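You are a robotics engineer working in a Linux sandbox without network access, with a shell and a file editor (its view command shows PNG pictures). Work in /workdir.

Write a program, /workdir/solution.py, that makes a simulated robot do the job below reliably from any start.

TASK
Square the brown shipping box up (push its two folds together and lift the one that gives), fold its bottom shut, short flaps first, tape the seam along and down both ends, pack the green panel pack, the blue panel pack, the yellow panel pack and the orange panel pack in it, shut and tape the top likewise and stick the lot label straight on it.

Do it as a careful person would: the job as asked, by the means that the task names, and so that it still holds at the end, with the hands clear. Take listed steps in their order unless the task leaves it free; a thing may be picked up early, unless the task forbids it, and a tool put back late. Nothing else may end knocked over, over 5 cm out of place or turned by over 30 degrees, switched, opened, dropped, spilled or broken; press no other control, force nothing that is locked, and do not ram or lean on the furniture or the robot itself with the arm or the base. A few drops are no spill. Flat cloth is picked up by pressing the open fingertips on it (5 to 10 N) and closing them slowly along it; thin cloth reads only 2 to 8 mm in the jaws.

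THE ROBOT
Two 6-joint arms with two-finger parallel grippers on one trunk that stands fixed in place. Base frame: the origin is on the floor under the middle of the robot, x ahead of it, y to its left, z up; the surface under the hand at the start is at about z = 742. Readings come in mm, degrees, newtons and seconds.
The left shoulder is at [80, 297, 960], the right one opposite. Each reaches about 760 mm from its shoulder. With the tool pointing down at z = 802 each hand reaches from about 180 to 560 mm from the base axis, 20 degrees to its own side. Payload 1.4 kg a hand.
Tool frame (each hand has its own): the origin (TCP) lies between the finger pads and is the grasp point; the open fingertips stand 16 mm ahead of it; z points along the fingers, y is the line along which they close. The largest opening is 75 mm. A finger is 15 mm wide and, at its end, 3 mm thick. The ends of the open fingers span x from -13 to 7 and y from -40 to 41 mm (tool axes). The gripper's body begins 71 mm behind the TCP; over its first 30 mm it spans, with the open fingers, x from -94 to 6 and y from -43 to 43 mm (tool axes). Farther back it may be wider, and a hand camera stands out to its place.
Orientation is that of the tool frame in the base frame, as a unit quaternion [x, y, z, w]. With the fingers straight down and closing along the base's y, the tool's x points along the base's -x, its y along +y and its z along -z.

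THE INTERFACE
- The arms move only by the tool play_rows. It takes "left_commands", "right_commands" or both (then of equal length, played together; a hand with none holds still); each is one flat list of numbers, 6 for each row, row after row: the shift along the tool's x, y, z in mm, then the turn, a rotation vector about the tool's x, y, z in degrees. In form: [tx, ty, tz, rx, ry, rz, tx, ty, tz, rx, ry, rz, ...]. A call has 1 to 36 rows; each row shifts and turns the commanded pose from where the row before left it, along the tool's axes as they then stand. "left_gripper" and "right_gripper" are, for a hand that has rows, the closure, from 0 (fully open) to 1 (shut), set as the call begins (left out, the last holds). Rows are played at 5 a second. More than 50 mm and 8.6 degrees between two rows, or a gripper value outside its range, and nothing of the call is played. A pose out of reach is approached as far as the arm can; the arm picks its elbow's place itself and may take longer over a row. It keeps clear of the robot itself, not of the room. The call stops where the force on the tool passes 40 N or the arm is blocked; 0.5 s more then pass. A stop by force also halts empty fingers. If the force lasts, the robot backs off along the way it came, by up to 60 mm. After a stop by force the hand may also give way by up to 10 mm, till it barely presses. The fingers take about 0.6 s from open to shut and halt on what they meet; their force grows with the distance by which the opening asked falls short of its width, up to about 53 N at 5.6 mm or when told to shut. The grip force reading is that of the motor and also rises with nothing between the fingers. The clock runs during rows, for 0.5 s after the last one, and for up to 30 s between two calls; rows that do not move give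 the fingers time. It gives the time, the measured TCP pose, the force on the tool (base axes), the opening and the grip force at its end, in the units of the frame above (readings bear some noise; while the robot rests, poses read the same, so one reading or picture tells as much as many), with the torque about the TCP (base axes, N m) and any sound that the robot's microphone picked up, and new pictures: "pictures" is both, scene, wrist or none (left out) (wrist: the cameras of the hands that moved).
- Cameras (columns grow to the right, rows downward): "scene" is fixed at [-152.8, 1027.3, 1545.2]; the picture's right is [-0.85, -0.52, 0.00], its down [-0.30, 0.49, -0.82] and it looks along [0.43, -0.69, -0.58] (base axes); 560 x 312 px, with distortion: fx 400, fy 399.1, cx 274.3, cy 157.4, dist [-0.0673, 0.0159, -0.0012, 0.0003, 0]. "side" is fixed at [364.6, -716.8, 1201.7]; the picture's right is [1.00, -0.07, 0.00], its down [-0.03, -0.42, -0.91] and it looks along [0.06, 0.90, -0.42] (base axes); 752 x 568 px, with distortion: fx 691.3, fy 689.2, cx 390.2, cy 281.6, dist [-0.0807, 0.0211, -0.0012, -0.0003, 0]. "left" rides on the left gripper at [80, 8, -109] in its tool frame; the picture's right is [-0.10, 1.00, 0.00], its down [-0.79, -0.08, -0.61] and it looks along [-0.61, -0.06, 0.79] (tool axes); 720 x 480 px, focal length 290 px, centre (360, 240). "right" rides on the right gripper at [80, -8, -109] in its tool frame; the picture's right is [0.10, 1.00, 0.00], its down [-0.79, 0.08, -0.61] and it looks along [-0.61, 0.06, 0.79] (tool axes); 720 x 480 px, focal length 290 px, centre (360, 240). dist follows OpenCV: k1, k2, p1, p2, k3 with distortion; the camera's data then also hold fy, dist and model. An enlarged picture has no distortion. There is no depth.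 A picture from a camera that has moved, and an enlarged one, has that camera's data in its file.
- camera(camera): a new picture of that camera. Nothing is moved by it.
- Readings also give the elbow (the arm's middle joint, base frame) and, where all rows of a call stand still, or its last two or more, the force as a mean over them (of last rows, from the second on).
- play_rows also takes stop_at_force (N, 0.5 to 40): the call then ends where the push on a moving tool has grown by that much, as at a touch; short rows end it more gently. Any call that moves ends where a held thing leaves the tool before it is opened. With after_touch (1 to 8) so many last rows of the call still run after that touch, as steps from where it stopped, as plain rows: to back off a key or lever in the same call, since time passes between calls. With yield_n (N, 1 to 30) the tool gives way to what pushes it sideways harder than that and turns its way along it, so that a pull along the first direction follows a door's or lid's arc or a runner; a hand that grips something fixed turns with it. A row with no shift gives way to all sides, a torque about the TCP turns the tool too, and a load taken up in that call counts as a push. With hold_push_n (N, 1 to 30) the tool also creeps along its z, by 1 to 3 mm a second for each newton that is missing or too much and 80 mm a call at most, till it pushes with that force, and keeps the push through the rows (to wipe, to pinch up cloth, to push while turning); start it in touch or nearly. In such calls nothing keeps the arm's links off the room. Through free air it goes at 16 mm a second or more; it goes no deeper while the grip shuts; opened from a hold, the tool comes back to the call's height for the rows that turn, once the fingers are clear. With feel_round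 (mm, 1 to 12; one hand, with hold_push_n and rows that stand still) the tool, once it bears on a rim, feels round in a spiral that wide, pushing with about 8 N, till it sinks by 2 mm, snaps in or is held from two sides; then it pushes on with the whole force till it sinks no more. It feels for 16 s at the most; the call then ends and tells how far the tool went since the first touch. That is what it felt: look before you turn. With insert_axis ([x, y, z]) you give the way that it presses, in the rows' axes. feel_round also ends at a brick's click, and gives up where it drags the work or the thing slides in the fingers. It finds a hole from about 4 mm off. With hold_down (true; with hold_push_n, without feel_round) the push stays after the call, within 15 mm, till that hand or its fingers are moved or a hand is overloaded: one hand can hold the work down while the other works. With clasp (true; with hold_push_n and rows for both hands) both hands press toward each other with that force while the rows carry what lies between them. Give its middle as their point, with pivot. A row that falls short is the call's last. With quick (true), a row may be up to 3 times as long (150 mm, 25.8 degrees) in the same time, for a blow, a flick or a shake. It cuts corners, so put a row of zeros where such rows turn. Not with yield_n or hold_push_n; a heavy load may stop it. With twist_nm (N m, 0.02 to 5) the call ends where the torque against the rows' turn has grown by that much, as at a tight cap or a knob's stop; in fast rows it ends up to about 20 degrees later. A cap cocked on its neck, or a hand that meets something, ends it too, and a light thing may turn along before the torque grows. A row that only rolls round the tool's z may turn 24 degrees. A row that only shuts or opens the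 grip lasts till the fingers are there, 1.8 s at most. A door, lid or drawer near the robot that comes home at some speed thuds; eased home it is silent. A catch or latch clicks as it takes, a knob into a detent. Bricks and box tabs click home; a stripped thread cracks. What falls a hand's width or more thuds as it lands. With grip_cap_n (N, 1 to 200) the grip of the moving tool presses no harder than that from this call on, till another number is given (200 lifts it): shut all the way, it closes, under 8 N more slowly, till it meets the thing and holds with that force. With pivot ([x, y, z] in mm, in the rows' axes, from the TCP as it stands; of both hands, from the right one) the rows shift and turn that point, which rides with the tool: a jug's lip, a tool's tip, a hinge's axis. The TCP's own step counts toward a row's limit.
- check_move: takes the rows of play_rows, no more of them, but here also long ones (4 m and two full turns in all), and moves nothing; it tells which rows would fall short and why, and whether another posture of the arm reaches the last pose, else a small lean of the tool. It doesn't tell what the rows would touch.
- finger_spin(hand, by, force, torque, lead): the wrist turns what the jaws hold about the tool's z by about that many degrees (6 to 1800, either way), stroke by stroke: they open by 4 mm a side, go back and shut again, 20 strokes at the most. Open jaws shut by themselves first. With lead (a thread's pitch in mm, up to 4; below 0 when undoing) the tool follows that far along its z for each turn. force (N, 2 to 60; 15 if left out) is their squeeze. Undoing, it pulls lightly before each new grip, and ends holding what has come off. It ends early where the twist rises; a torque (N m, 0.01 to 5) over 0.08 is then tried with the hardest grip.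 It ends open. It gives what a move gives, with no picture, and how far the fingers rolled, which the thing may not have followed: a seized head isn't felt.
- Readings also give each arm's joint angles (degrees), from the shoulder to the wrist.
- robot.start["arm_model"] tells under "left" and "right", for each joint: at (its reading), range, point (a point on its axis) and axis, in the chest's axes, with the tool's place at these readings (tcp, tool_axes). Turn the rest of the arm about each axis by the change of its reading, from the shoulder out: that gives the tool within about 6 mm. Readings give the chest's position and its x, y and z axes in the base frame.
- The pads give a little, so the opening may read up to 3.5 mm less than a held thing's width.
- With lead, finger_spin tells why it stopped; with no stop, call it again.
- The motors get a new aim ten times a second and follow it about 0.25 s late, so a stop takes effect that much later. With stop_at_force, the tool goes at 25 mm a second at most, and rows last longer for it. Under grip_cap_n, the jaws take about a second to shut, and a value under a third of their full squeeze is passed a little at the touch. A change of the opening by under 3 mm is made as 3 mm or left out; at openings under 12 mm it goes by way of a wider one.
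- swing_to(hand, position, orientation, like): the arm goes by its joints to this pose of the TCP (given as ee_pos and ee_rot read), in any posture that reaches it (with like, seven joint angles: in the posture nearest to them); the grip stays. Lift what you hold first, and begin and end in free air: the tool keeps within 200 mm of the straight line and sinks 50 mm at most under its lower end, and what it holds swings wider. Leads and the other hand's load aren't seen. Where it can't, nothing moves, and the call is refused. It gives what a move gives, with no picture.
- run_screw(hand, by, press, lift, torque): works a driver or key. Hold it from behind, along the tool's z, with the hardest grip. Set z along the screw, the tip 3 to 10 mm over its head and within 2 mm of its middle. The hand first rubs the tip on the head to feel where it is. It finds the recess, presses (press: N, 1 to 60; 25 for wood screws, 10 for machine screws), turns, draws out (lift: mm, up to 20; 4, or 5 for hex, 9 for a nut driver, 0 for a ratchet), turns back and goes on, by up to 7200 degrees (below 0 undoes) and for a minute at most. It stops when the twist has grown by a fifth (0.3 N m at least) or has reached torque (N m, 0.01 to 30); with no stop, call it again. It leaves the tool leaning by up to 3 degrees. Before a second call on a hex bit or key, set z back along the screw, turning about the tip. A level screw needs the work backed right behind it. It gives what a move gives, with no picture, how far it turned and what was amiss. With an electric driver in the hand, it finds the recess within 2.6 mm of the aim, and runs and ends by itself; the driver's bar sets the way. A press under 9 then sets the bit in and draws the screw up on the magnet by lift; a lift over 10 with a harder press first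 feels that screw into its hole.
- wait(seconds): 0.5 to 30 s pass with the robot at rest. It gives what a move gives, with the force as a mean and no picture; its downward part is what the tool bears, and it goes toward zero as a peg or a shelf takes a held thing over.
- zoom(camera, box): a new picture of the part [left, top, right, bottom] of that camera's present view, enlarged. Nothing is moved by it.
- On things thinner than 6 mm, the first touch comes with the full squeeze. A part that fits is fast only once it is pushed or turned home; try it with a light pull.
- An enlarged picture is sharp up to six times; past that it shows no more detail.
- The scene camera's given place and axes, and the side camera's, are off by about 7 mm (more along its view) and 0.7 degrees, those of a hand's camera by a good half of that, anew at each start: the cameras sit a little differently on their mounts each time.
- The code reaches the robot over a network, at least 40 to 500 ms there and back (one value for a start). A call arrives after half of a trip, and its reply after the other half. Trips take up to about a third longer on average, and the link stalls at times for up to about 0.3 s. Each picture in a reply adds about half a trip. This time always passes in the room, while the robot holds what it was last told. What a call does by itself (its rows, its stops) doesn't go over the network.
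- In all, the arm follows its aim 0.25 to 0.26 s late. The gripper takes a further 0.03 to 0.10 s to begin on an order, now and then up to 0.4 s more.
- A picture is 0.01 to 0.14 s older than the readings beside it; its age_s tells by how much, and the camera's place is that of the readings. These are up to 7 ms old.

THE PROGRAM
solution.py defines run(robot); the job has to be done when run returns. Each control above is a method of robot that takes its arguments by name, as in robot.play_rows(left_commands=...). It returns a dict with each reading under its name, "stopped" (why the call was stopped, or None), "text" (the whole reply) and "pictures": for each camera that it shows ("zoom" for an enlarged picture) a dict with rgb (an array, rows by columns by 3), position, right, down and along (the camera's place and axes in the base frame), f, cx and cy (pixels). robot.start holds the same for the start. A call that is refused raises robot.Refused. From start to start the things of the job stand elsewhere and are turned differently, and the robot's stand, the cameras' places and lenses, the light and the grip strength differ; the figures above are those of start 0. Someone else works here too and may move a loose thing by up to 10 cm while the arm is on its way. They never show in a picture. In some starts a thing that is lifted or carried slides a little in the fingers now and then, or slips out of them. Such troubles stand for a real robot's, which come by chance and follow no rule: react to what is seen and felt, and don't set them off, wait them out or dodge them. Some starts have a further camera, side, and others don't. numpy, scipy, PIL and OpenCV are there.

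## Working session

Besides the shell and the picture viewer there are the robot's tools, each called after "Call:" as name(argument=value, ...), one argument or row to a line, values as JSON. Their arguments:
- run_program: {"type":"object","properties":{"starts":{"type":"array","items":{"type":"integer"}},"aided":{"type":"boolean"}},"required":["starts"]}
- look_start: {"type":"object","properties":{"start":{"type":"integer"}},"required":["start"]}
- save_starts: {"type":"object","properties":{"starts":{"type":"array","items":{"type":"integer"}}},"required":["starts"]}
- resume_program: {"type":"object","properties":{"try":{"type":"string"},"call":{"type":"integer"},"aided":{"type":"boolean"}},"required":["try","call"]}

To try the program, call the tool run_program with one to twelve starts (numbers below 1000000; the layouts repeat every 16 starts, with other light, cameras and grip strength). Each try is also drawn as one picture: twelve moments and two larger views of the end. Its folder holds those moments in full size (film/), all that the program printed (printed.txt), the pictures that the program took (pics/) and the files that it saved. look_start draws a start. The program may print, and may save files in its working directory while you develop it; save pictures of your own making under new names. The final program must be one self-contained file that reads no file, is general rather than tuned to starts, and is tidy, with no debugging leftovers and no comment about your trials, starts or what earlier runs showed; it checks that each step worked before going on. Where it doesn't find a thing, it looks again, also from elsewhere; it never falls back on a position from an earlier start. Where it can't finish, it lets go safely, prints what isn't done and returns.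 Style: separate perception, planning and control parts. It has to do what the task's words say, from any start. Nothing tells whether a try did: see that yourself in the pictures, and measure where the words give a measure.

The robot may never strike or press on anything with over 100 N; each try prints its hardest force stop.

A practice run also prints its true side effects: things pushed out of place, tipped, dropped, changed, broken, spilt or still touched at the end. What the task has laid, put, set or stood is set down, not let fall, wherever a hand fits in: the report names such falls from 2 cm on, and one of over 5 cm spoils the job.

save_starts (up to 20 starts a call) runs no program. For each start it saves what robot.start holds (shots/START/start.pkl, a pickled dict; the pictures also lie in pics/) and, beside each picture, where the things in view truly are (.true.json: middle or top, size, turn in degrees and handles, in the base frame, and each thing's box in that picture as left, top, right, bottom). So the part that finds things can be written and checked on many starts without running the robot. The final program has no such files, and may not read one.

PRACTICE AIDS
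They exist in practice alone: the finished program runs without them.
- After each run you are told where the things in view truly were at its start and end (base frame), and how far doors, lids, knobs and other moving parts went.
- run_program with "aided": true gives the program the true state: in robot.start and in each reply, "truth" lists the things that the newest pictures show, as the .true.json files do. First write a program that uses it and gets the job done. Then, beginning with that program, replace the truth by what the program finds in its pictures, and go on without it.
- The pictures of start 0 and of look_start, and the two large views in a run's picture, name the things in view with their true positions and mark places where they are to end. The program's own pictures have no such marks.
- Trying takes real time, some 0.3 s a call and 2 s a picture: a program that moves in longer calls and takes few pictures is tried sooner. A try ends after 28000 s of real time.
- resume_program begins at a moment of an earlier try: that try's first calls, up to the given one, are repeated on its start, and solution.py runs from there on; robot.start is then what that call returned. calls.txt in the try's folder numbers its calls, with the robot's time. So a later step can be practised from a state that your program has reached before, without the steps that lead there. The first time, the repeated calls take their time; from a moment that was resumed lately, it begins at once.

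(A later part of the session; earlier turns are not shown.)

```bash
cd /workdir && cat src/90_job.py
```

```text
# ======================================================================================
# Control: the job
# ======================================================================================


class Job(Worker):
    """The steps of the job; each one looks before it acts and checks what it has done."""

    def __init__(self, robot):
        super().__init__(robot)
        self.spot = self.room = None
        self.packed = []

    def steps(self):
        return [('look the table over', self.survey), ('square the box up', self.square), ('stand it bottom up', self.stand_up),
                ('fold the bottom shut', self.fold_bottom), ('tape the bottom', self.tape), ('turn the box upright', self.flip),
                *[('pack the %s panel pack' % colour, partial(self.pack, colour)) for colour in PACK_COLOURS],
                ('fold the top shut', self.fold_top), ('tape the top', self.tape), ('put the tape gun back', self.return_gun),
                ('stick the lot label on', self.label)]

    # ---- getting ready

    def calibrate(self):
        """Measures both arms' errors by viewing the still scene from many postures; gives the scene's points."""
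        rig, postures = self.rig, np.array(CALIBRATION_POSTURES, float)
        for hand in sorted(HANDS, key=lambda hand: -SIDE[hand] * rig.tool(hand).p[1]):
            rig.arms[hand].errors[:] = 0
            rig.travel(hand, rig.arms[hand].forward(postures[0]), self.scene.blocks(), WIDEST)
        views = []
        for posture in postures:
            rig.sweep({hand: [posture] for hand in HANDS})
            views += rig.look(*HANDS)
        points, sound = calibrate_arms(rig.arms, views)
        if not sound:
            raise Setback('the arms could not be calibrated')
        return points

    def survey(self):
        self.scene.fixed = FURNITURE + [find_card(self.calibrate()), NOT_YET_SEEN[1]]
        views = self.look_around()
        for name in self.scene:
            self.find(name, views)
        error = height_error(self.scene, views)
        for arm in self.rig.arms.values():
            arm.errors[8] -= error
        for view in views:
            view.place()
        for name in self.scene:
            self.note(name, views)
        self.scene.fixed, self.scene.table = self.scene.fixed[:-1], find_table(views)
        self.spot, self.room = self.plan.work_spot()

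    def hand_for(self, colour):
        thing = self.scene[colour] if self.scene[colour].pose else self.find(colour)
        return 'left' if thing.pose.p[1] > 0 else 'right'

    def take_pack(self, hand, colour, tilts):
        self.take(hand, colour, lambda thing: need(*self.plan.pack_grip(thing, hand, tilts), 'grip the %s pack' % colour, -10),
                  PACK_OPENING, 12)

    def move_pack(self, colour, room):
        """Sets a pack down out of the way, where it is easy to pick up."""
        hand = next((hand for hand in HANDS if self.rig.loads[hand]), None) or self.hand_for(colour)
        origin = self.scene[colour].pose
        if not self.rig.loads[hand]:
            self.take_pack(hand, colour, (0, 12, 25, 40))
        load = self.rig.loads[hand]
        grips = [load.grip, Pose(load.grip.p, axes(-EZ, load.grip.R[:, 0] * EX))]
        origin = origin or self.rig.tool(hand) @ load.grip.inv()
        self.set_down(hand, self.plan.parking(load.thing, origin, hand, grips, PACK_OPENING, room, range(0, 360, 45)), PACK_OPENING)

    def make_room(self, room):
        for name in self.plan.in_the_way(room):
            self.persist(self.turn_gun if name == 'tape gun' else partial(self.move_pack, name), np.vstack([room, self.room]))

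    # ---- squaring the box up

    def square(self):
        box = self.see_box(sleeve(self.scene['box'].joints[0], 40))
        if box.joints[0] > 70:
            return
        for may_drag in (True, True, False):
            goal, shift, room = self.plan.squaring_plan(box.pose, self.spot, may_drag and box.joints[0] < 10)
            self.make_room(room)
            if goal is box.pose:
                break
            self.perform([Motion(hand, dragging_path(box.pose, goal, hand)) for hand in HANDS], 7)
            box = self.see_box(pose=goal)
        self.open_sleeve(box.pose, shift, max(box.joints[0] - 10, 0))
        if self.see_box(sleeve(90, 40), box.pose @ Pose(EX * shift)).joints[0] < 70:
            raise Setback('the box has not opened')

    def open_sleeve(self, flat, shift, start):
        """Pushes the two folds together, lifts the right one and bends the corners past square, so that they stay square."""
        rig, strokes, floor = self.rig, squaring_strokes(flat, shift, start), {}
        for hand in HANDS:
            self.go(hand, strokes['ready'][hand][0], 0)
        for hand in HANDS:
            rig.shift(hand, -EZ * 40, step=5, stop_at_force=4)
            floor[hand] = np.clip((rig.tool(hand) @ FINGERTIP)[2] - MAT_Z, -4, 3)
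        for name, step in (('raise', 7), ('shift', 8), ('pass', 8), ('leave', 14), ('bend', 10), ('ease', 8)):
            rig.follow({hand: [at.pose.moved(EZ * floor[hand]) for at in path] for hand, path in strokes[name].items()},
                       step=step, rest=4 * (name == 'bend'))

    def stand_up(self):
        tube = self.scene['box']
        motions, score = self.plan.both(self.plan.roll, tube.pose, self.spot, 'tape gun', *PACK_COLOURS)
        if score < 3:
            goal = facing_robot(tube.pose.p[0], np.clip(tube.pose.p[1], self.spot.p[1] - 20, self.spot.p[1] + 20))
            self.move_box(self.plan.align, goal, 'turn the sleeve')
            self.see_box(pose=goal)
        self.move_box(self.plan.roll, self.spot, 'stand the box up')
        self.see_box(standing_box(UPTURNED_RIM), at_height(self.spot, UPTURNED_RIM))

    def move_box(self, way, goal, what):
        motions = need(*self.plan.both(way, self.scene['box'].pose, goal, 'tape gun', *PACK_COLOURS), what, -6)
        self.make_room(np.vstack([self.plan.swept(motions), self.room]))
        self.perform(motions)

    def turn_box(self, yaw, tolerance):
        """Turns the standing box on the spot with a fingertip at each of two opposite corners."""
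        for _ in range(ATTEMPTS):
            box = self.scene['box'].pose
            if abs(wrap(yaw - box.yaw)) < tolerance:
                return
            across = level((yaw + box.yaw) / 2 + 90)
            goal = flat_pose(box.p + across * np.clip((self.spot.p - box.p) @ across, -15, 15), yaw)
            motions, score = self.plan.both(self.plan.spin, box, goal)
            if score < 8:
                motions, score = max((motions, score), self.plan.both(self.plan.spin, box, flat_pose(box.p, yaw), ends=True),
                                     key=lambda plan: plan[1])
            self.perform(need(motions, score, 'turn the box'))
            self.see_box(pose=goal)

    def flip(self):
        self.turn_box(facing_robot(*self.scene['box'].pose.p[:2]).yaw, 4)
        self.move_box(self.plan.flip, self.spot, 'turn the box over')
        self.see_box(standing_box(UPRIGHT_RIM), at_height(self.spot, UPRIGHT_RIM))

    # ---- folding flaps

    def crease(self, box, hands, start, top):
        """Bends short flaps far down into the box, so that they spring back to about level."""
        rig = self.rig
        rig.follow({hand: [short_flap(box, hand, a, force=np.clip((a - start) / 5, 0, 4.5) if start < 90 else 4.5)
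                           for a in [*range(start, top, 10), top]] for hand in hands}, step=10, rest=3)
        rig.follow({hand: [short_flap(box, hand, a) for a in range(top - 10, 55, -10)]
                    + [short_flap(box, hand, 55, 60), short_flap(box, hand, 10, 100)] for hand in hands}, step=14)

    def fold_long(self, box, hands, force, radius=58, aside=0):
        """Folds long flaps down; tells whether they got past the short ones."""
        rig = self.rig
        at = partial(long_flap, box, radius=radius, aside=aside)
        for hand in hands:
            self.go(hand, at(hand, -18), 0)
        rig.follow({hand: [at(hand, a, force=np.clip(a / 2, 0, force)) for a in range(-5, 41, 5)] for hand in hands}, step=8, rest=2)
        if min(rig.overshoot(hand) for hand in hands) < -12:
            rig.follow({hand: [at(hand, -18)] for hand in hands}, step=12)
            return False
        rig.follow({hand: [at(hand, a, force=force) for a in range(50, 91, 10)] for hand in hands}, step=8, rest=2)
        return True

    def let_flaps_go(self, box, aside=0):
        self.rig.follow({hand: [long_flap(box, hand, a, 58, max(0, a - 48) / 7, aside) for a in range(90, 29, -10)]
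                         + [long_flap(box, hand, 30, 95, 0, 70)] for hand in HANDS}, step=10)
        if self.see_box(standing_box(box.p[2], 70, 48)).joints[3:].min() < 25:
            raise Setback('a long flap has not stayed folded')

    def fold_bottom(self):
        start = -10
        for top in (164, 170, 176):
            box = self.scene['box'].pose
            for hand in HANDS:
                self.go(hand, short_flap(box, hand, -30, 55), 0)
            self.crease(box, HANDS, start, top)
            box, start = self.see_box(standing_box(UPTURNED_RIM, 85, 0)).pose, 60
            if self.fold_long(box, HANDS, 7):
                return self.let_flaps_go(box)
            self.see_box()
        raise Failure('the short flaps keep blocking the long ones')

    def fold_top(self):
        """The packs leave room to crease the right short flap only; the left one is held down till a long flap covers it."""
        rig, box = self.rig, self.see_box().pose
        at = {'left': partial(short_flap, box, 'left', aside=28), 'right': partial(short_flap, box, 'right')}
        for hand in HANDS:
            self.go(hand, at[hand](-30, 55), 0)
        rig.follow({hand: [at[hand](a, force=np.clip(a / 5, 0, 4.5)) for a in range(-10, 91, 10)] for hand in HANDS}, step=10)
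        rig.move('left', at['left'](96, 40, 5, 19), at['left'](96, 40, 14, 19), step=8)
        self.crease(box, ['right'], 100, 164)
        rig.move('left', at['left'](96, 40, 0, 25), at['left'](96, 60, 0, 30), at['left'](96, 60, 19, 30), step=8)
        if not self.fold_long(box, ['right'], 8.5, 58, 12):
            raise Setback('the near flap is blocked')
        rig.move('right', long_flap(box, 'right', 90, 28, 8, 12), long_flap(box, 'right', 90, 28, 19, 12), step=8)
        rig.move('left', at['left'](90, 60, 0, 30), at['left'](60, 80, 0, 30), at['left'](10, 110), step=12)
        if not self.fold_long(box, ['left'], 7.5, 55, 12):
            raise Setback('the far flap is blocked')
        self.let_flaps_go(box, 12)

    # ---- packing

    def pack(self, colour):
        rig = self.rig
        hand = next((hand for hand in HANDS if rig.loads[hand]), None) or self.hand_for(colour)
        if not rig.loads[hand]:
            if self.plan.pack_grip(self.scene[colour], hand, (0,))[1] < 0:
                self.move_pack(colour, self.room)
            self.take_pack(hand, colour, (0,))
        box = self.see_box().pose
        x, y, layer = PACK_SLOTS[len(self.packed)]
        slot = x, y, MAT_Z + 2 * BOARD + layer * self.packed[-2].bulk[0][0][2] if layer else MAT_Z + 2 * BOARD

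        def way_in():
            load = self.check_load(hand)
            motions = (Motion(hand, packing_path(box, hand, load, slot, tilt), 46, load) for tilt in (15, 22, 30, 38))
            return need(*self.plan.choose(motions, None), 'reach into the box').steps
        self.go(hand, way_in()[0])
        entry, between, low, standing = way_in()
        rig.move(hand, entry, between, step=12)
        rig.settle(hand)
        rig.move(hand, low, step=9)
        rig.move(hand, standing, step=4)
        thing = rig.loads[hand].thing
        if rig.tool(hand).p[2] - standing.pose.p[2] > 15:
            rig.move(hand, between, entry, step=12)
            raise Setback('the %s pack does not go down' % colour)
        self.release(hand, rig.opening(hand) + 9)
        rig.move(hand, between, entry, step=15)
        self.packed.append(self.scene.pop(thing.name))
        rig.look(hand)

    # ---- taping

    def gun_parking(self, near, room):
        return self.plan.parking(self.scene['tape gun'], near, 'right', [CARRY_GRIP, WORK_GRIP], GUN_OPENING, room, (76, 90, 104, -76, -90, -104))

    def turn_gun(self, room):
        """Lays the gun out of the way, turned so that the wrist can take it in its working grip."""
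        if not self.rig.loads['right']:
            self.take('right', 'tape gun', lambda gun: CARRY_GRIP, GUN_OPENING, 200)
        self.set_down('right', self.gun_parking(self.rig.tool('right') @ CARRY_GRIP.inv(), room), GUN_OPENING)

    def tape(self):
        rig, gun = self.rig, self.scene['tape gun']
        self.turn_box(TAPING_YAW, 7)
        if self.plan.gripping(gun, (gun if gun.pose else self.find('tape gun')).pose, 'right', WORK_GRIP, GUN_OPENING) < 5:
            self.persist(self.turn_gun, self.room)
        rest = gun.pose
        self.take('right', 'tape gun', lambda gun: WORK_GRIP, GUN_OPENING, 200)
        rig.shift('right', EZ * 90, step=15)
        box = self.see_box().pose
        self.lay_tape(box)
        self.set_down('right', rest, GUN_OPENING)
        self.find('box', self.watch_box((box.yaw - 10, box.yaw + 140)))

    def lay_tape(self, box):
        """Rolls tape up the right end, along the seam and down the left end, while the left hand holds the flaps and the box."""
        rig = self.rig
        steady = need(*self.plan.steadying(box, rig.loads['right']), 'hold the box for taping').steps
        self.go('left', seam_hold(box, 80), WIDEST)
        rig.move('left', seam_hold(box, 45), seam_hold(box, 30, 11), seam_hold(box, 0, 11), step=8, rest=2)
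        rig.grip('left', 30)
        self.scene.put(standing_box(box.p[2], 90, 90, 10), box)
        self.go('right', taping_strokes(box, rig.loads['right'].grip)['ready'][0])
        strokes = taping_strokes(box, self.check_load('right').grip)
        self.roll_on(strokes['up'])
        self.roll_on(strokes['over'])
        rig.move('left', seam_hold(box), seam_hold(box, 30), step=12)
        self.go('left', steady[0], 0)
        rig.move('left', *steady[1:], step=8)
        rig.move('right', *strokes['along'], step=8)
        self.roll_on(strokes['down'] + strokes['cut'])
        rig.move('left', *steady[1::-1], step=12)
        rig.travel('left', self.rest_pose('left'), self.scene.blocks())
        rig.move('right', *strokes['off'], step=14)

    def roll_on(self, stroke):
        """Presses the roller on where the stroke begins to press, and shifts the rest to where the surface is felt to be."""
        rig = self.rig
        pressed = next(k for k, step in enumerate(stroke) if step.push.any()) + 2
        rig.move('right', *stroke[:pressed], step=8)
        felt = unit(stroke[pressed].push) * np.clip(rig.overshoot('right'), -5, 15)
        rig.move('right', *[Step(step.pose.moved(felt), step.push, step.at) for step in stroke[pressed:]], step=8)

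    def return_gun(self):
        gun = self.scene['tape gun']
        if gun.pose and not moved_much(gun.origin or gun.pose, gun.pose, 15, 8):
            return
        if not self.rig.loads['right']:
            self.take('right', 'tape gun', lambda gun: CARRY_GRIP, GUN_OPENING, 200)
        if moved_much(gun.origin, self.set_down('right', gun.origin, GUN_OPENING).pose, 25, 12):
            raise Setback('the tape gun does not lie where it lay')

    # ---- labelling

    def label(self):
        rig, box = self.rig, self.see_box().pose
        label = self.scene['lot label']
        bearing = heading(outward('left', label.pose.p))
        self.go('left', self.plan.viewpoint('left', label.pose.p, bearing, self.plan.space(), 230, 62), WIDEST)
        label = self.find('lot label', rig.look('left'))
        grip, place = self.plan.labelling(label, box)
        self.peel_label(label, grip)
        self.stick_label(grip, place)
        self.see_box()

    def peel_label(self, label, grip):
        rig, pinch = self.rig, label.pose @ grip
        self.go('left', pinch @ Pose(-EZ * 40), 22)
        rig.settle('left')
        rig.move('left', pinch, step=8)
        rig.settle('left')
        rig.grip('left', 0)
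        rig.move('left', *[pinch.moved(label.pose.R @ way) for way in ((0, -15, 10), (0, -25, 35))], step=5)
        rig.shift('left', EZ * 35, step=10)
        rig.loads['left'] = Load(label, grip)

    def stick_label(self, grip, place):
        rig, laid = self.rig, place @ grip
        self.go('left', laid.moved(EZ * 60))
        rig.move('left', laid.moved(EZ * 36), step=8)
        rig.settle('left')
        rig.look('right')
        rig.move('left', laid.moved(EZ * 4), step=4)
        top, space = Space(self.scene['box'].blocks()), self.plan.space('box', spheres=rig.spheres('left'))

        def dab(R, x, y):
            return [touch(place @ (x, y, 0), -EZ, R, *press) for press in ((0, 20), (0, 0), (7, 0), (7, 0), (0, 0), (0, 12))]
        R = need(*best(attitudes(-place.R[:, 1], (20, 35, 50)),
                       lambda R, floor: self.plan.rate(Motion('right', dab(R, 0, 25)[:3]), floor, space, [top] * 3)), 'press the label on')
        self.go('right', dab(R, 0, 25)[0], 0)
        rig.move('right', *dab(R, 0, 25)[1:4], step=8)
        rig.loads['left'] = None
        rig.grip('left', 8)
        back = -unit(laid.R[:, 2] * (1, 1, 0))
        rig.move('left', laid.moved(back * 15 + EZ * 4), step=4)
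        rig.move('left', laid.moved(back * 45 + EZ * 4), laid.moved(back * 60 + EZ * 40), step=10)
        self.go('left', self.rest_pose('left'))
        rig.move('right', *dab(R, 0, 25)[4:], *[step for x, y in ((0, 0), (0, -30)) for step in dab(R, x, y)], step=8)

    def finish(self):
        for hand in HANDS:
            self.go(hand, self.rest_pose(hand))


def run(robot):
    job = Job(robot)
    steps = job.steps()
    try:
        while steps:
            job.persist(steps[0][1])
            steps.pop(0)
    except (Failure, robot.Refused) as failure:
        print('Stopped because %s. Not done: %s.' % (failure, '; '.join(name for name, _ in steps)))
    job.finish()
```

```bash
cd /workdir && cat src/60_clearance.py src/65_planner.py
```

```text
# ======================================================================================
# Planning: clearance and free routes
# ======================================================================================

ROUTE_MARGIN = 22.0


@lru_cache(maxsize=64)
def hand_spheres(opening):
    """The hand as spheres (x, y, z, radius) in the tool frame."""
    layers = ((12, (-9, 3), 4), (2, (-19, -8, 2), 5), (-12, (-31, -15, 0), 7), (-28, (-45, -24, -3), 9),
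              (-44, (-60, -42, -23, -5), 11), (-58, (-76, -53, -30, -7), 13))
    fingers = [(x, side * (opening / 2 + .9 * r), z, r) for side in (-1, 1) for z, xs, r in layers for x in xs]
    body = [(x, y, -86, 19) for x in (-78, -55, -33, -10) for y in (-27, 0, 27)] + [(-44, 0, z, 34) for z in (-118, -142, -166)]
    camera = [(x, 0, -114, 10) for x in (10, 26, 42, 58)] + [(82, 0, -112, 22)]
    return np.array(fingers + body + camera, float)


class Body:
    """An arm with its hand, and with what that holds, as spheres."""

    def __init__(self, arm, opening, load=None):
        self.arm = arm
        self.hand = hand_spheres(opening) if load is None else np.vstack([hand_spheres(opening), load])
        self.radii = np.r_[self.hand[:, 3], [36] * 4, [33] * 7, [45] * 6]

    def centres(self, q):
        tool, points, directions = self.arm.chain(q + self.arm.errors[:6])
        wrist = tool @ (-HAND_OFFSET, 0, -HAND_LENGTH)
        forearm = turn(directions[2], np.degrees(np.arctan2(60, 245))) @ (points[3] - points[2]) * 245 / FOREARM
        return self.arm.errors[6:9] + np.vstack([
            tool @ self.hand[:, :3], wrist + np.outer((50, 72), unit(points[4] - wrist)),
            points[3] + np.outer((-10, 10), directions[3]), points[3] - np.outer(np.linspace(.12, 1, 7), forearm),
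            points[1] + np.outer(np.linspace(.25, 1, 6), points[2] - points[1])])

    def spheres(self, q):
        return np.column_stack([self.centres(q), self.radii])


def apart(spheres, others):
    return (cdist(spheres[:, :3], others[:, :3]) - spheres[:, 3:] - others[:, 3]).min()


class Space:
    """What a moving arm has to keep clear of: blocks, and spheres of the other arm."""

    def __init__(self, blocks, spheres=None):
        self.R, self.half = np.array([b.pose.R for b in blocks]), np.array([b.half for b in blocks])[:, None]
        self.origin = np.array([b.pose.p @ b.pose.R for b in blocks])[:, None]
        self.spheres = spheres

    def gaps(self, spheres):
        """Each sphere's distance to the nearest obstacle."""
        out = np.abs(spheres[:, :3] @ self.R - self.origin) - self.half
        gaps = (np.linalg.norm(np.maximum(out, 0), axis=2) + np.minimum(out.max(2), 0)).min(0)
        if self.spheres is not None:
            gaps = np.minimum(gaps, (cdist(spheres[:, :3], self.spheres[:, :3]) - self.spheres[:, 3]).min(1))
        return gaps - spheres[:, 3]

    def clearance(self, body, q):
        return self.gaps(body.spheres(q)).min()


def find_route(body, space, start, goal):
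    """Joint angles to pass, in straight joint moves, so as to get from start to goal untouched."""
    ends = [(s[:, :3], space.gaps(s) - 2) for s in (body.spheres(start), body.spheres(goal))]
    weights = vec(7, 7, 6, 4, 3, 2)       # rough mm per degree

    def free(q):
        spheres = body.spheres(q)
        needs = [gaps + .25 * np.linalg.norm(spheres[:, :3] - centres, axis=1) for centres, gaps in ends]
        return (space.gaps(spheres) >= np.minimum(np.minimum(*needs), ROUTE_MARGIN)).all()

    def passable(a, b):
        count = int(np.linalg.norm((b - a) * weights) / 14) + 1
        order = np.argsort(np.arange(count) * .618 % 1)[::-1]
        return all(free(a + (b - a) * (k + .5) / count) for k in order)

    def shortened(route):
        if len(route) < 3:
            return route
        skip = next(k for k in range(len(route) - 1, 0, -1) if k == 1 or passable(route[0], route[k]))
        return route[:1] + shortened(route[skip:])

    if passable(start, goal):
        return [goal]
    random = np.random.default_rng(0)
    trees = [[[start]], [[goal]]]
    for attempt in range(2500):
        grown, other = trees[attempt % 2], trees[1 - attempt % 2]
        spread = vec(15, 20, 20, 25, 25, 25) * random.uniform(.2, 1 + attempt / 300)
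        aim = np.clip(start + (goal - start) * random.random() + spread * random.normal(size=6), *(JOINT_RANGE + (4, -4)).T)
        branch = min(grown, key=lambda b: np.linalg.norm((b[-1] - aim) * weights))
        new = branch[-1] + (aim - branch[-1]) * min(1, random.uniform(40, 200) / np.linalg.norm((aim - branch[-1]) * weights))
        if not (free(new) and passable(branch[-1], new)):
            continue
        grown.append(branch + [new])
        for meeting in (other[0], min(other, key=lambda b: np.linalg.norm((b[-1] - new) * weights))):
            if passable(new, meeting[-1]):
                route = grown[-1] + meeting[::-1]
                return shortened(route[::-1] if attempt % 2 else route)[1:]
    raise Setback('no free way for the %s arm' % body.arm.hand)


# ======================================================================================
# Planning: choosing places, grips and attitudes
# ======================================================================================

AMPLE = 20.0        # a rating, in mm to spare, that needs no bettering
HOVER = 75.0
PACK_OPENING, GUN_OPENING = 66.0, 60.0


class Motion:
    """One hand's waypoints, with its opening and what it holds."""

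    def __init__(self, hand, steps, opening=0, load=None):
        self.hand, self.steps, self.opening, self.load = hand, [as_step(step) for step in steps], opening, load


def best(options, rating):
    """The first of the best-rated options, and its rating; `rating(option, floor)` may give up at the floor."""
    choice, top = None, -np.inf
    for option in options:
        score = rating(option, top)
        if score > top:
            choice, top = option, score
        if top >= AMPLE:
            break
    return choice, top


def need(choice, score, what, least=-3):
    if score < least:
        raise Setback('there is no room or reach to ' + what)
    return choice


def facing_robot(x, y):
    """The box's pose at a place, turned so that both hands can clasp its ends."""
    return flat_pose((x, y, MAT_Z), -90 + y / 7)


def footprint(pose, size, centre=(0, 0, 0)):
    """Low spheres that cover a rectangle on the table."""
    xs, ys = (np.linspace(-1, 1, int(length / 28) + 1) * (length / 2 - 16) for length in size[:2])
    return np.array([(*(pose @ (centre[0] + x, centre[1] + y, 0))[:2], TABLE_Z + 30, 24) for x in xs for y in ys])


class Planner:
    """Chooses among the ways to do a piece of work by their reach and clearance."""

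    def __init__(self, arms, scene):
        self.arms, self.scene = arms, scene

    def space(self, *without, spheres=None):
        return Space(self.scene.blocks(*without), spheres)

    def spheres(self, motion, step):
        arm = self.arms[motion.hand]
        return Body(arm, motion.opening, motion.load and motion.load.spheres).spheres(arm.angles_for(step.pose)[0])

    def swept(self, motions):
        return np.vstack([self.spheres(motion, step) for motion in motions for step in motion.steps])

    def rate(self, motion, floor=-np.inf, space=None, touched=None):
        """What a motion has to spare in reach and clearance; near the fingertips it may come close to what it touches."""
        score = AMPLE
        for step in motion.steps:
            score = min(score, 3 * self.arms[motion.hand].angles_for(step.pose, step.forces(motion.load))[1])
            if score <= floor:
                return score
        for step, surface in zip(motion.steps, touched or itertools.repeat(None)) if space else ():
            spheres = self.spheres(motion, step)
            gaps = space.gaps(spheres)
            if surface:
                from_tip = np.linalg.norm(spheres[:, :3] - step.pose @ step.at, axis=1)
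                gaps = np.minimum(gaps, surface.gaps(spheres) + np.maximum(0, 25 - .3 * from_tip))
            score = min(score, gaps.min())
            if score <= floor:
                break
        return score

    def choose(self, motions, space, touched=None):
        return best(motions, partial(self.rate, space=space, touched=touched))

    def over_table(self, *without):
        """The obstacles for a hand that works right down at the table top."""
        return Space(self.scene.blocks(*without)[1:])

    def in_the_way(self, spheres):
        low = spheres[spheres[:, 2] - spheres[:, 3] < GUN_Z + 45]
        return [name for name in ('tape gun',) + PACK_COLOURS
                if name in self.scene and self.scene[name].pose and Space(self.scene[name].blocks()).gaps(low).min() < 5]

    # ---- looking

    def viewpoint(self, hand, point, bearing, space, distance=340, steepness=48):
        """A tool pose whose camera sees a point in the free part of its picture, looking about along this bearing."""
        def pose(turned, tilted, nearer, roll):
            ray = level(bearing + turned) * cosd(steepness + tilted) - EZ * sind(steepness + tilted)
            R = axes(ray, level(bearing + turned + 90)) @ turn(EZ, roll) @ turn(EX, -20)
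            return Pose(point - ray * distance * (1 - nearer / 100), R) @ self.arms[hand].mount().inv()
        changes = sorted(itertools.product((0, 20, -20, 40, -40, 65, -65), (0, -10, 10, -20), (0, 15), (0, 30, -30, 60, -60)),
                         key=lambda change: np.abs(change) @ (1, 2, 1.5, .6))
        motion = need(*self.choose((Motion(hand, [pose(*change)], WIDEST) for change in changes), space), 'look at the work', 5)
        return motion.steps[0].pose

    # ---- the box

    def roll(self, tube, spot, hand, space):
        return self.choose((Motion(hand, rolling_path(tube, spot, hand, pitch), WIDEST) for pitch in (112, 118, 106, 124, 100, 130, 94)), space)

    def flip(self, box, spot, hand, space):
        options = itertools.product((130, 150, 110), (180, 200, 160, 220), (100, 85, 118))
        return self.choose((Motion(hand, flipping_path(box, spot, hand, *option)) for option in options), space)

    def slide(self, box, goal, hand, space):
        options = itertools.product((175, 155, 195, 135, 215), (90, 270, 60, 120, 240, 300))
        return self.choose((Motion(hand, sliding_path(box, goal, hand, *option)) for option in options), space)

    def align(self, tube, goal, hand, space):
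        return self.choose((Motion(hand, aligning_path(tube, goal, hand, pitch), WIDEST) for pitch in (140, 125, 155, 170)), space)

    def spin(self, box, goal, hand, space, ends=False):
        way = np.sign(wrap(goal.yaw - box.yaw))
        stations = [box.blend(at_height(goal, box.p[2]), part) for part in (0, 0, 0, .25, .5, .75, 1, 1, 1)]
        presses = [(0, 22), (0, 0)] + [(1, 0)] * 5 + [(0, 0), (0, 22)]
        normal = unit(wall_push(stations[4], hand, way, ends, DOWN, 1).push)
        motions = (Motion(hand, [wall_push(at, hand, way, ends, R, *press) for at, press in zip(stations, presses)])
                   for R in attitudes(normal, (45, 30, 10), (0, 25, -25, 45, -45)))
        return self.choose(motions, space, [Space(standing_box(box.p[2], 90, 90).blocks(at)) for at in stations])

    def both(self, way, start, goal, *without, **options):
        """Both hands' motions in moving the box, and their joint rating."""
        motions, scores = zip(*(way(start, goal, hand, self.space('box', *without), **options) for hand in HANDS))
        return list(motions), min(scores)

    def work_at(self, spot):
        """The main motions of all the work on the standing box at this spot."""
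        motions = [motion for way in (self.roll, self.flip) for motion in self.both(way, spot, spot, 'tape gun', *PACK_COLOURS)[0]]
        for rim in (UPTURNED_RIM, UPRIGHT_RIM):
            box, turned = at_height(spot, rim), flat_pose(at_height(spot, rim).p, TAPING_YAW)
            motions += [Motion(hand, [short_flap(box, hand, -30, 55), short_flap(box, hand, 160, 45, 4.5), long_flap(box, hand, -15),
                                      long_flap(box, hand, 20, 58, 7), long_flap(box, hand, 90, 58, 7)]) for hand in HANDS]
            steps = [stroke[-1] for stroke in taping_strokes(turned, WORK_GRIP).values()]
            motions.append(Motion('right', steps, 22, Load(self.scene['tape gun'], WORK_GRIP)))
        load = Load(pack('blue'), Pose((-4, 0, -4), DOWN))
        return motions + [Motion(hand, packing_path(box, hand, load, (0, 30, MAT_Z + 47), 30)[:2], 46, load) for hand in HANDS]

    def work_spot(self):
        """Where the box is to stand for all the work on it, and the room that this work takes, as spheres."""
        space, plans = self.space('box', 'tape gun', *PACK_COLOURS), []
        for x, y in itertools.product((395, 380, 410), (-20, 0, -40, -60)):
            spot = facing_robot(x, y)
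            motions = self.work_at(spot)
            room = np.vstack([self.swept(motions), (x, y, TABLE_Z + 30, np.hypot(HALF_LENGTH, HALF_WIDTH) + 15)])
            score = min(self.scene.inset([spot.p]) - 80, *(self.rate(motion, space=space) for motion in motions))
            plans.append((score - 1.5 * len(self.in_the_way(room)), spot, room))
        score, spot, room = max(plans, key=lambda plan: plan[0])
        return need(spot, score, 'work on the box', -15), room

    def squaring(self, flat, goal, shift, spot, floor=-np.inf):
        """The rating of squaring the box up after drawing it to a goal, and the room that this takes."""
        tube, strokes = goal @ Pose(EX * shift), squaring_strokes(goal, shift)
        motions = [Motion(hand, path[::-8]) for stroke in strokes.values() for hand, path in stroke.items()]
        motions += [Motion('left', [fold_stop(goal, 15)]), Motion('right', [fold_lift(goal, 0, 162, 0)])]
        motions += [Motion(hand, dragging_path(flat, goal, hand)[3:6:2]) for hand in HANDS if goal is not flat]
        space = self.over_table('box', 'tape gun', *PACK_COLOURS)
        lying = footprint(goal, *sleeve().bulk[0])
        score = min(self.scene.inset(lying) + 25, AMPLE if goal is flat else space.gaps(lying).min() + 15)
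        for motion in motions:
            score = min(score, self.rate(motion, floor, space)) if score > floor else score
        if score <= floor:
            return score, None
        rolls, rolling = self.both(self.roll, tube, spot, 'tape gun', *PACK_COLOURS)
        room = [self.swept(motions + rolls), footprint(tube, *sleeve(90).bulk[0])]
        if goal is not flat:
            passed = np.vstack([footprint(flat.blend(goal, part), *sleeve().bulk[0]) for part in (.35, .7, 1)])
            room.append(passed[Space(sleeve().blocks(flat.moved(EZ * 22))).gaps(passed) > -20])
        return min(score, rolling), np.vstack(room)

    def squaring_plan(self, flat, spot, may_drag):
        """Where to draw the flat box, how far to shift it as it opens, and the room needed."""
        options = [(flat, shift) for shift in (0, 30, -30, 60, -60, 90, 120)]
        for x, y, shift in itertools.product((420, 445, 400), (0, -30, 30, -60), (0, 50, 100)) if may_drag else ():
            options.append((facing_robot(x, y) @ Pose(-EX * shift), shift))

        def cost(goal, shift):
            return abs(shift) / 60 + (0 if goal is flat else 3 + flat.gap(goal)[0] / 60)

        def rating(option, floor):
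            score, room = self.squaring(flat, *option, spot, floor + cost(*option)) if 12 - cost(*option) > floor else (floor, None)
            return floor if room is None else min(score, 12) - cost(*option) - 3 * len(self.in_the_way(room))
        (goal, shift), _ = best(sorted(options, key=lambda option: cost(*option)), rating)
        return goal, shift, self.squaring(flat, goal, shift, spot)[1]

    def steadying(self, box, load):
        """Where the left fingertips hold the box down beside the seam while the gun passes."""
        strokes = taping_strokes(box, load.grip)
        passing = Motion('right', strokes['over'][-1:] + strokes['along'][:-1] + strokes['down'][1::5] + strokes['cut'][-1:], 22, load)
        spots = [box @ (x, 58, 1.5) for x in (-40, 0, 40)]
        motions = (Motion('left', [touch(spot, -EZ, R, 0, 22), touch(spot, -EZ, R), touch(spot, -EZ, R, 14)])
                   for spot in spots for R in attitudes(-box.R[:, 1]) + attitudes(box.R[:, 0]))
        top = Space(standing_box(box.p[2], 90, 90).blocks(box))
        return self.choose(motions, self.space('box', spheres=self.swept([passing])), [top] * 3)

    # ---- loose things

    def gripping(self, thing, pose, hand, grip, opening, floor=-np.inf):
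        """The rating of a grip on a thing that lies at this pose."""
        tool = pose @ grip
        return self.rate(Motion(hand, [tool, tool.moved(EZ * 55)], opening), floor, self.over_table(thing.name))

    def pack_grip(self, thing, hand, tilts):
        return best(pack_grips(thing, hand, tilts), lambda grip, floor: self.gripping(thing, thing.pose, hand, grip, PACK_OPENING)
                    - 12 * np.linalg.norm(grip.R[:2, 2]))

    def parking(self, thing, near, hand, grips, opening, room, bearings):
        """The nearest place outside the room where a thing can lie, turned from the arm's line by one of these bearings."""
        room = room[room[:, 2] - room[:, 3] < GUN_Z + 50]
        space, poses = Space(self.scene.blocks(thing.name)[1:], room), []
        for x, y, bearing in itertools.product(range(180, 620, 20), range(140, 760, 20), bearings):
            place = vec(x, y * SIDE[hand], thing.z)
            poses.append(flat_pose(place, heading(outward(hand, place)) + bearing))

        def rating(pose, floor):
            spheres = placed_spheres(pose, thing.spheres)
            score = self.scene.inset(spheres) - 10
            score = min(score, space.gaps(spheres).min()) if score > floor else score
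            for grip in grips:
                score = min(score, self.gripping(thing, pose, hand, grip, opening, floor)) if score > floor else score
            return score
        poses.sort(key=lambda pose: vec(1, .5) @ near.gap(pose))
        return need(*best(poses, rating), 'put the %s aside' % thing.name, 0)

    def labelling(self, label, box):
        """How the left hand pinches the label, and where on the box's top it lays it."""
        space, top = self.space('lot label'), Space(self.scene['box'].blocks())
        feeder, others = Space(label.blocks()[:1]), self.space('box')

        def rating(option, floor):
            grip, place = option
            pinch = label.pose @ grip
            taking = Motion('left', [pinch @ Pose(-EZ * 40), pinch, pinch.moved(label.pose.R @ (0, -25, 70))], 22)
            score = self.rate(taking, floor, space, [feeder] * 3)
            laying = Motion('left', [(place @ grip).moved(EZ * height) for height in (5, 60)])
            return min(score, self.rate(laying, floor, others, [top] * 2)) if score > floor else score
        grips = [label_grip(bearing, tilt, way) for tilt in (18, 24, 30) for bearing in (0, 15, -15, 30, -30, 45, -45) for way in (-1, 1)]
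        places = [box @ flat_pose((0, y, 3), yaw) for y in (38, -38) for yaw in (-90, 90)]
        return need(*best(itertools.product(grips, places), rating), 'put the label on')
```

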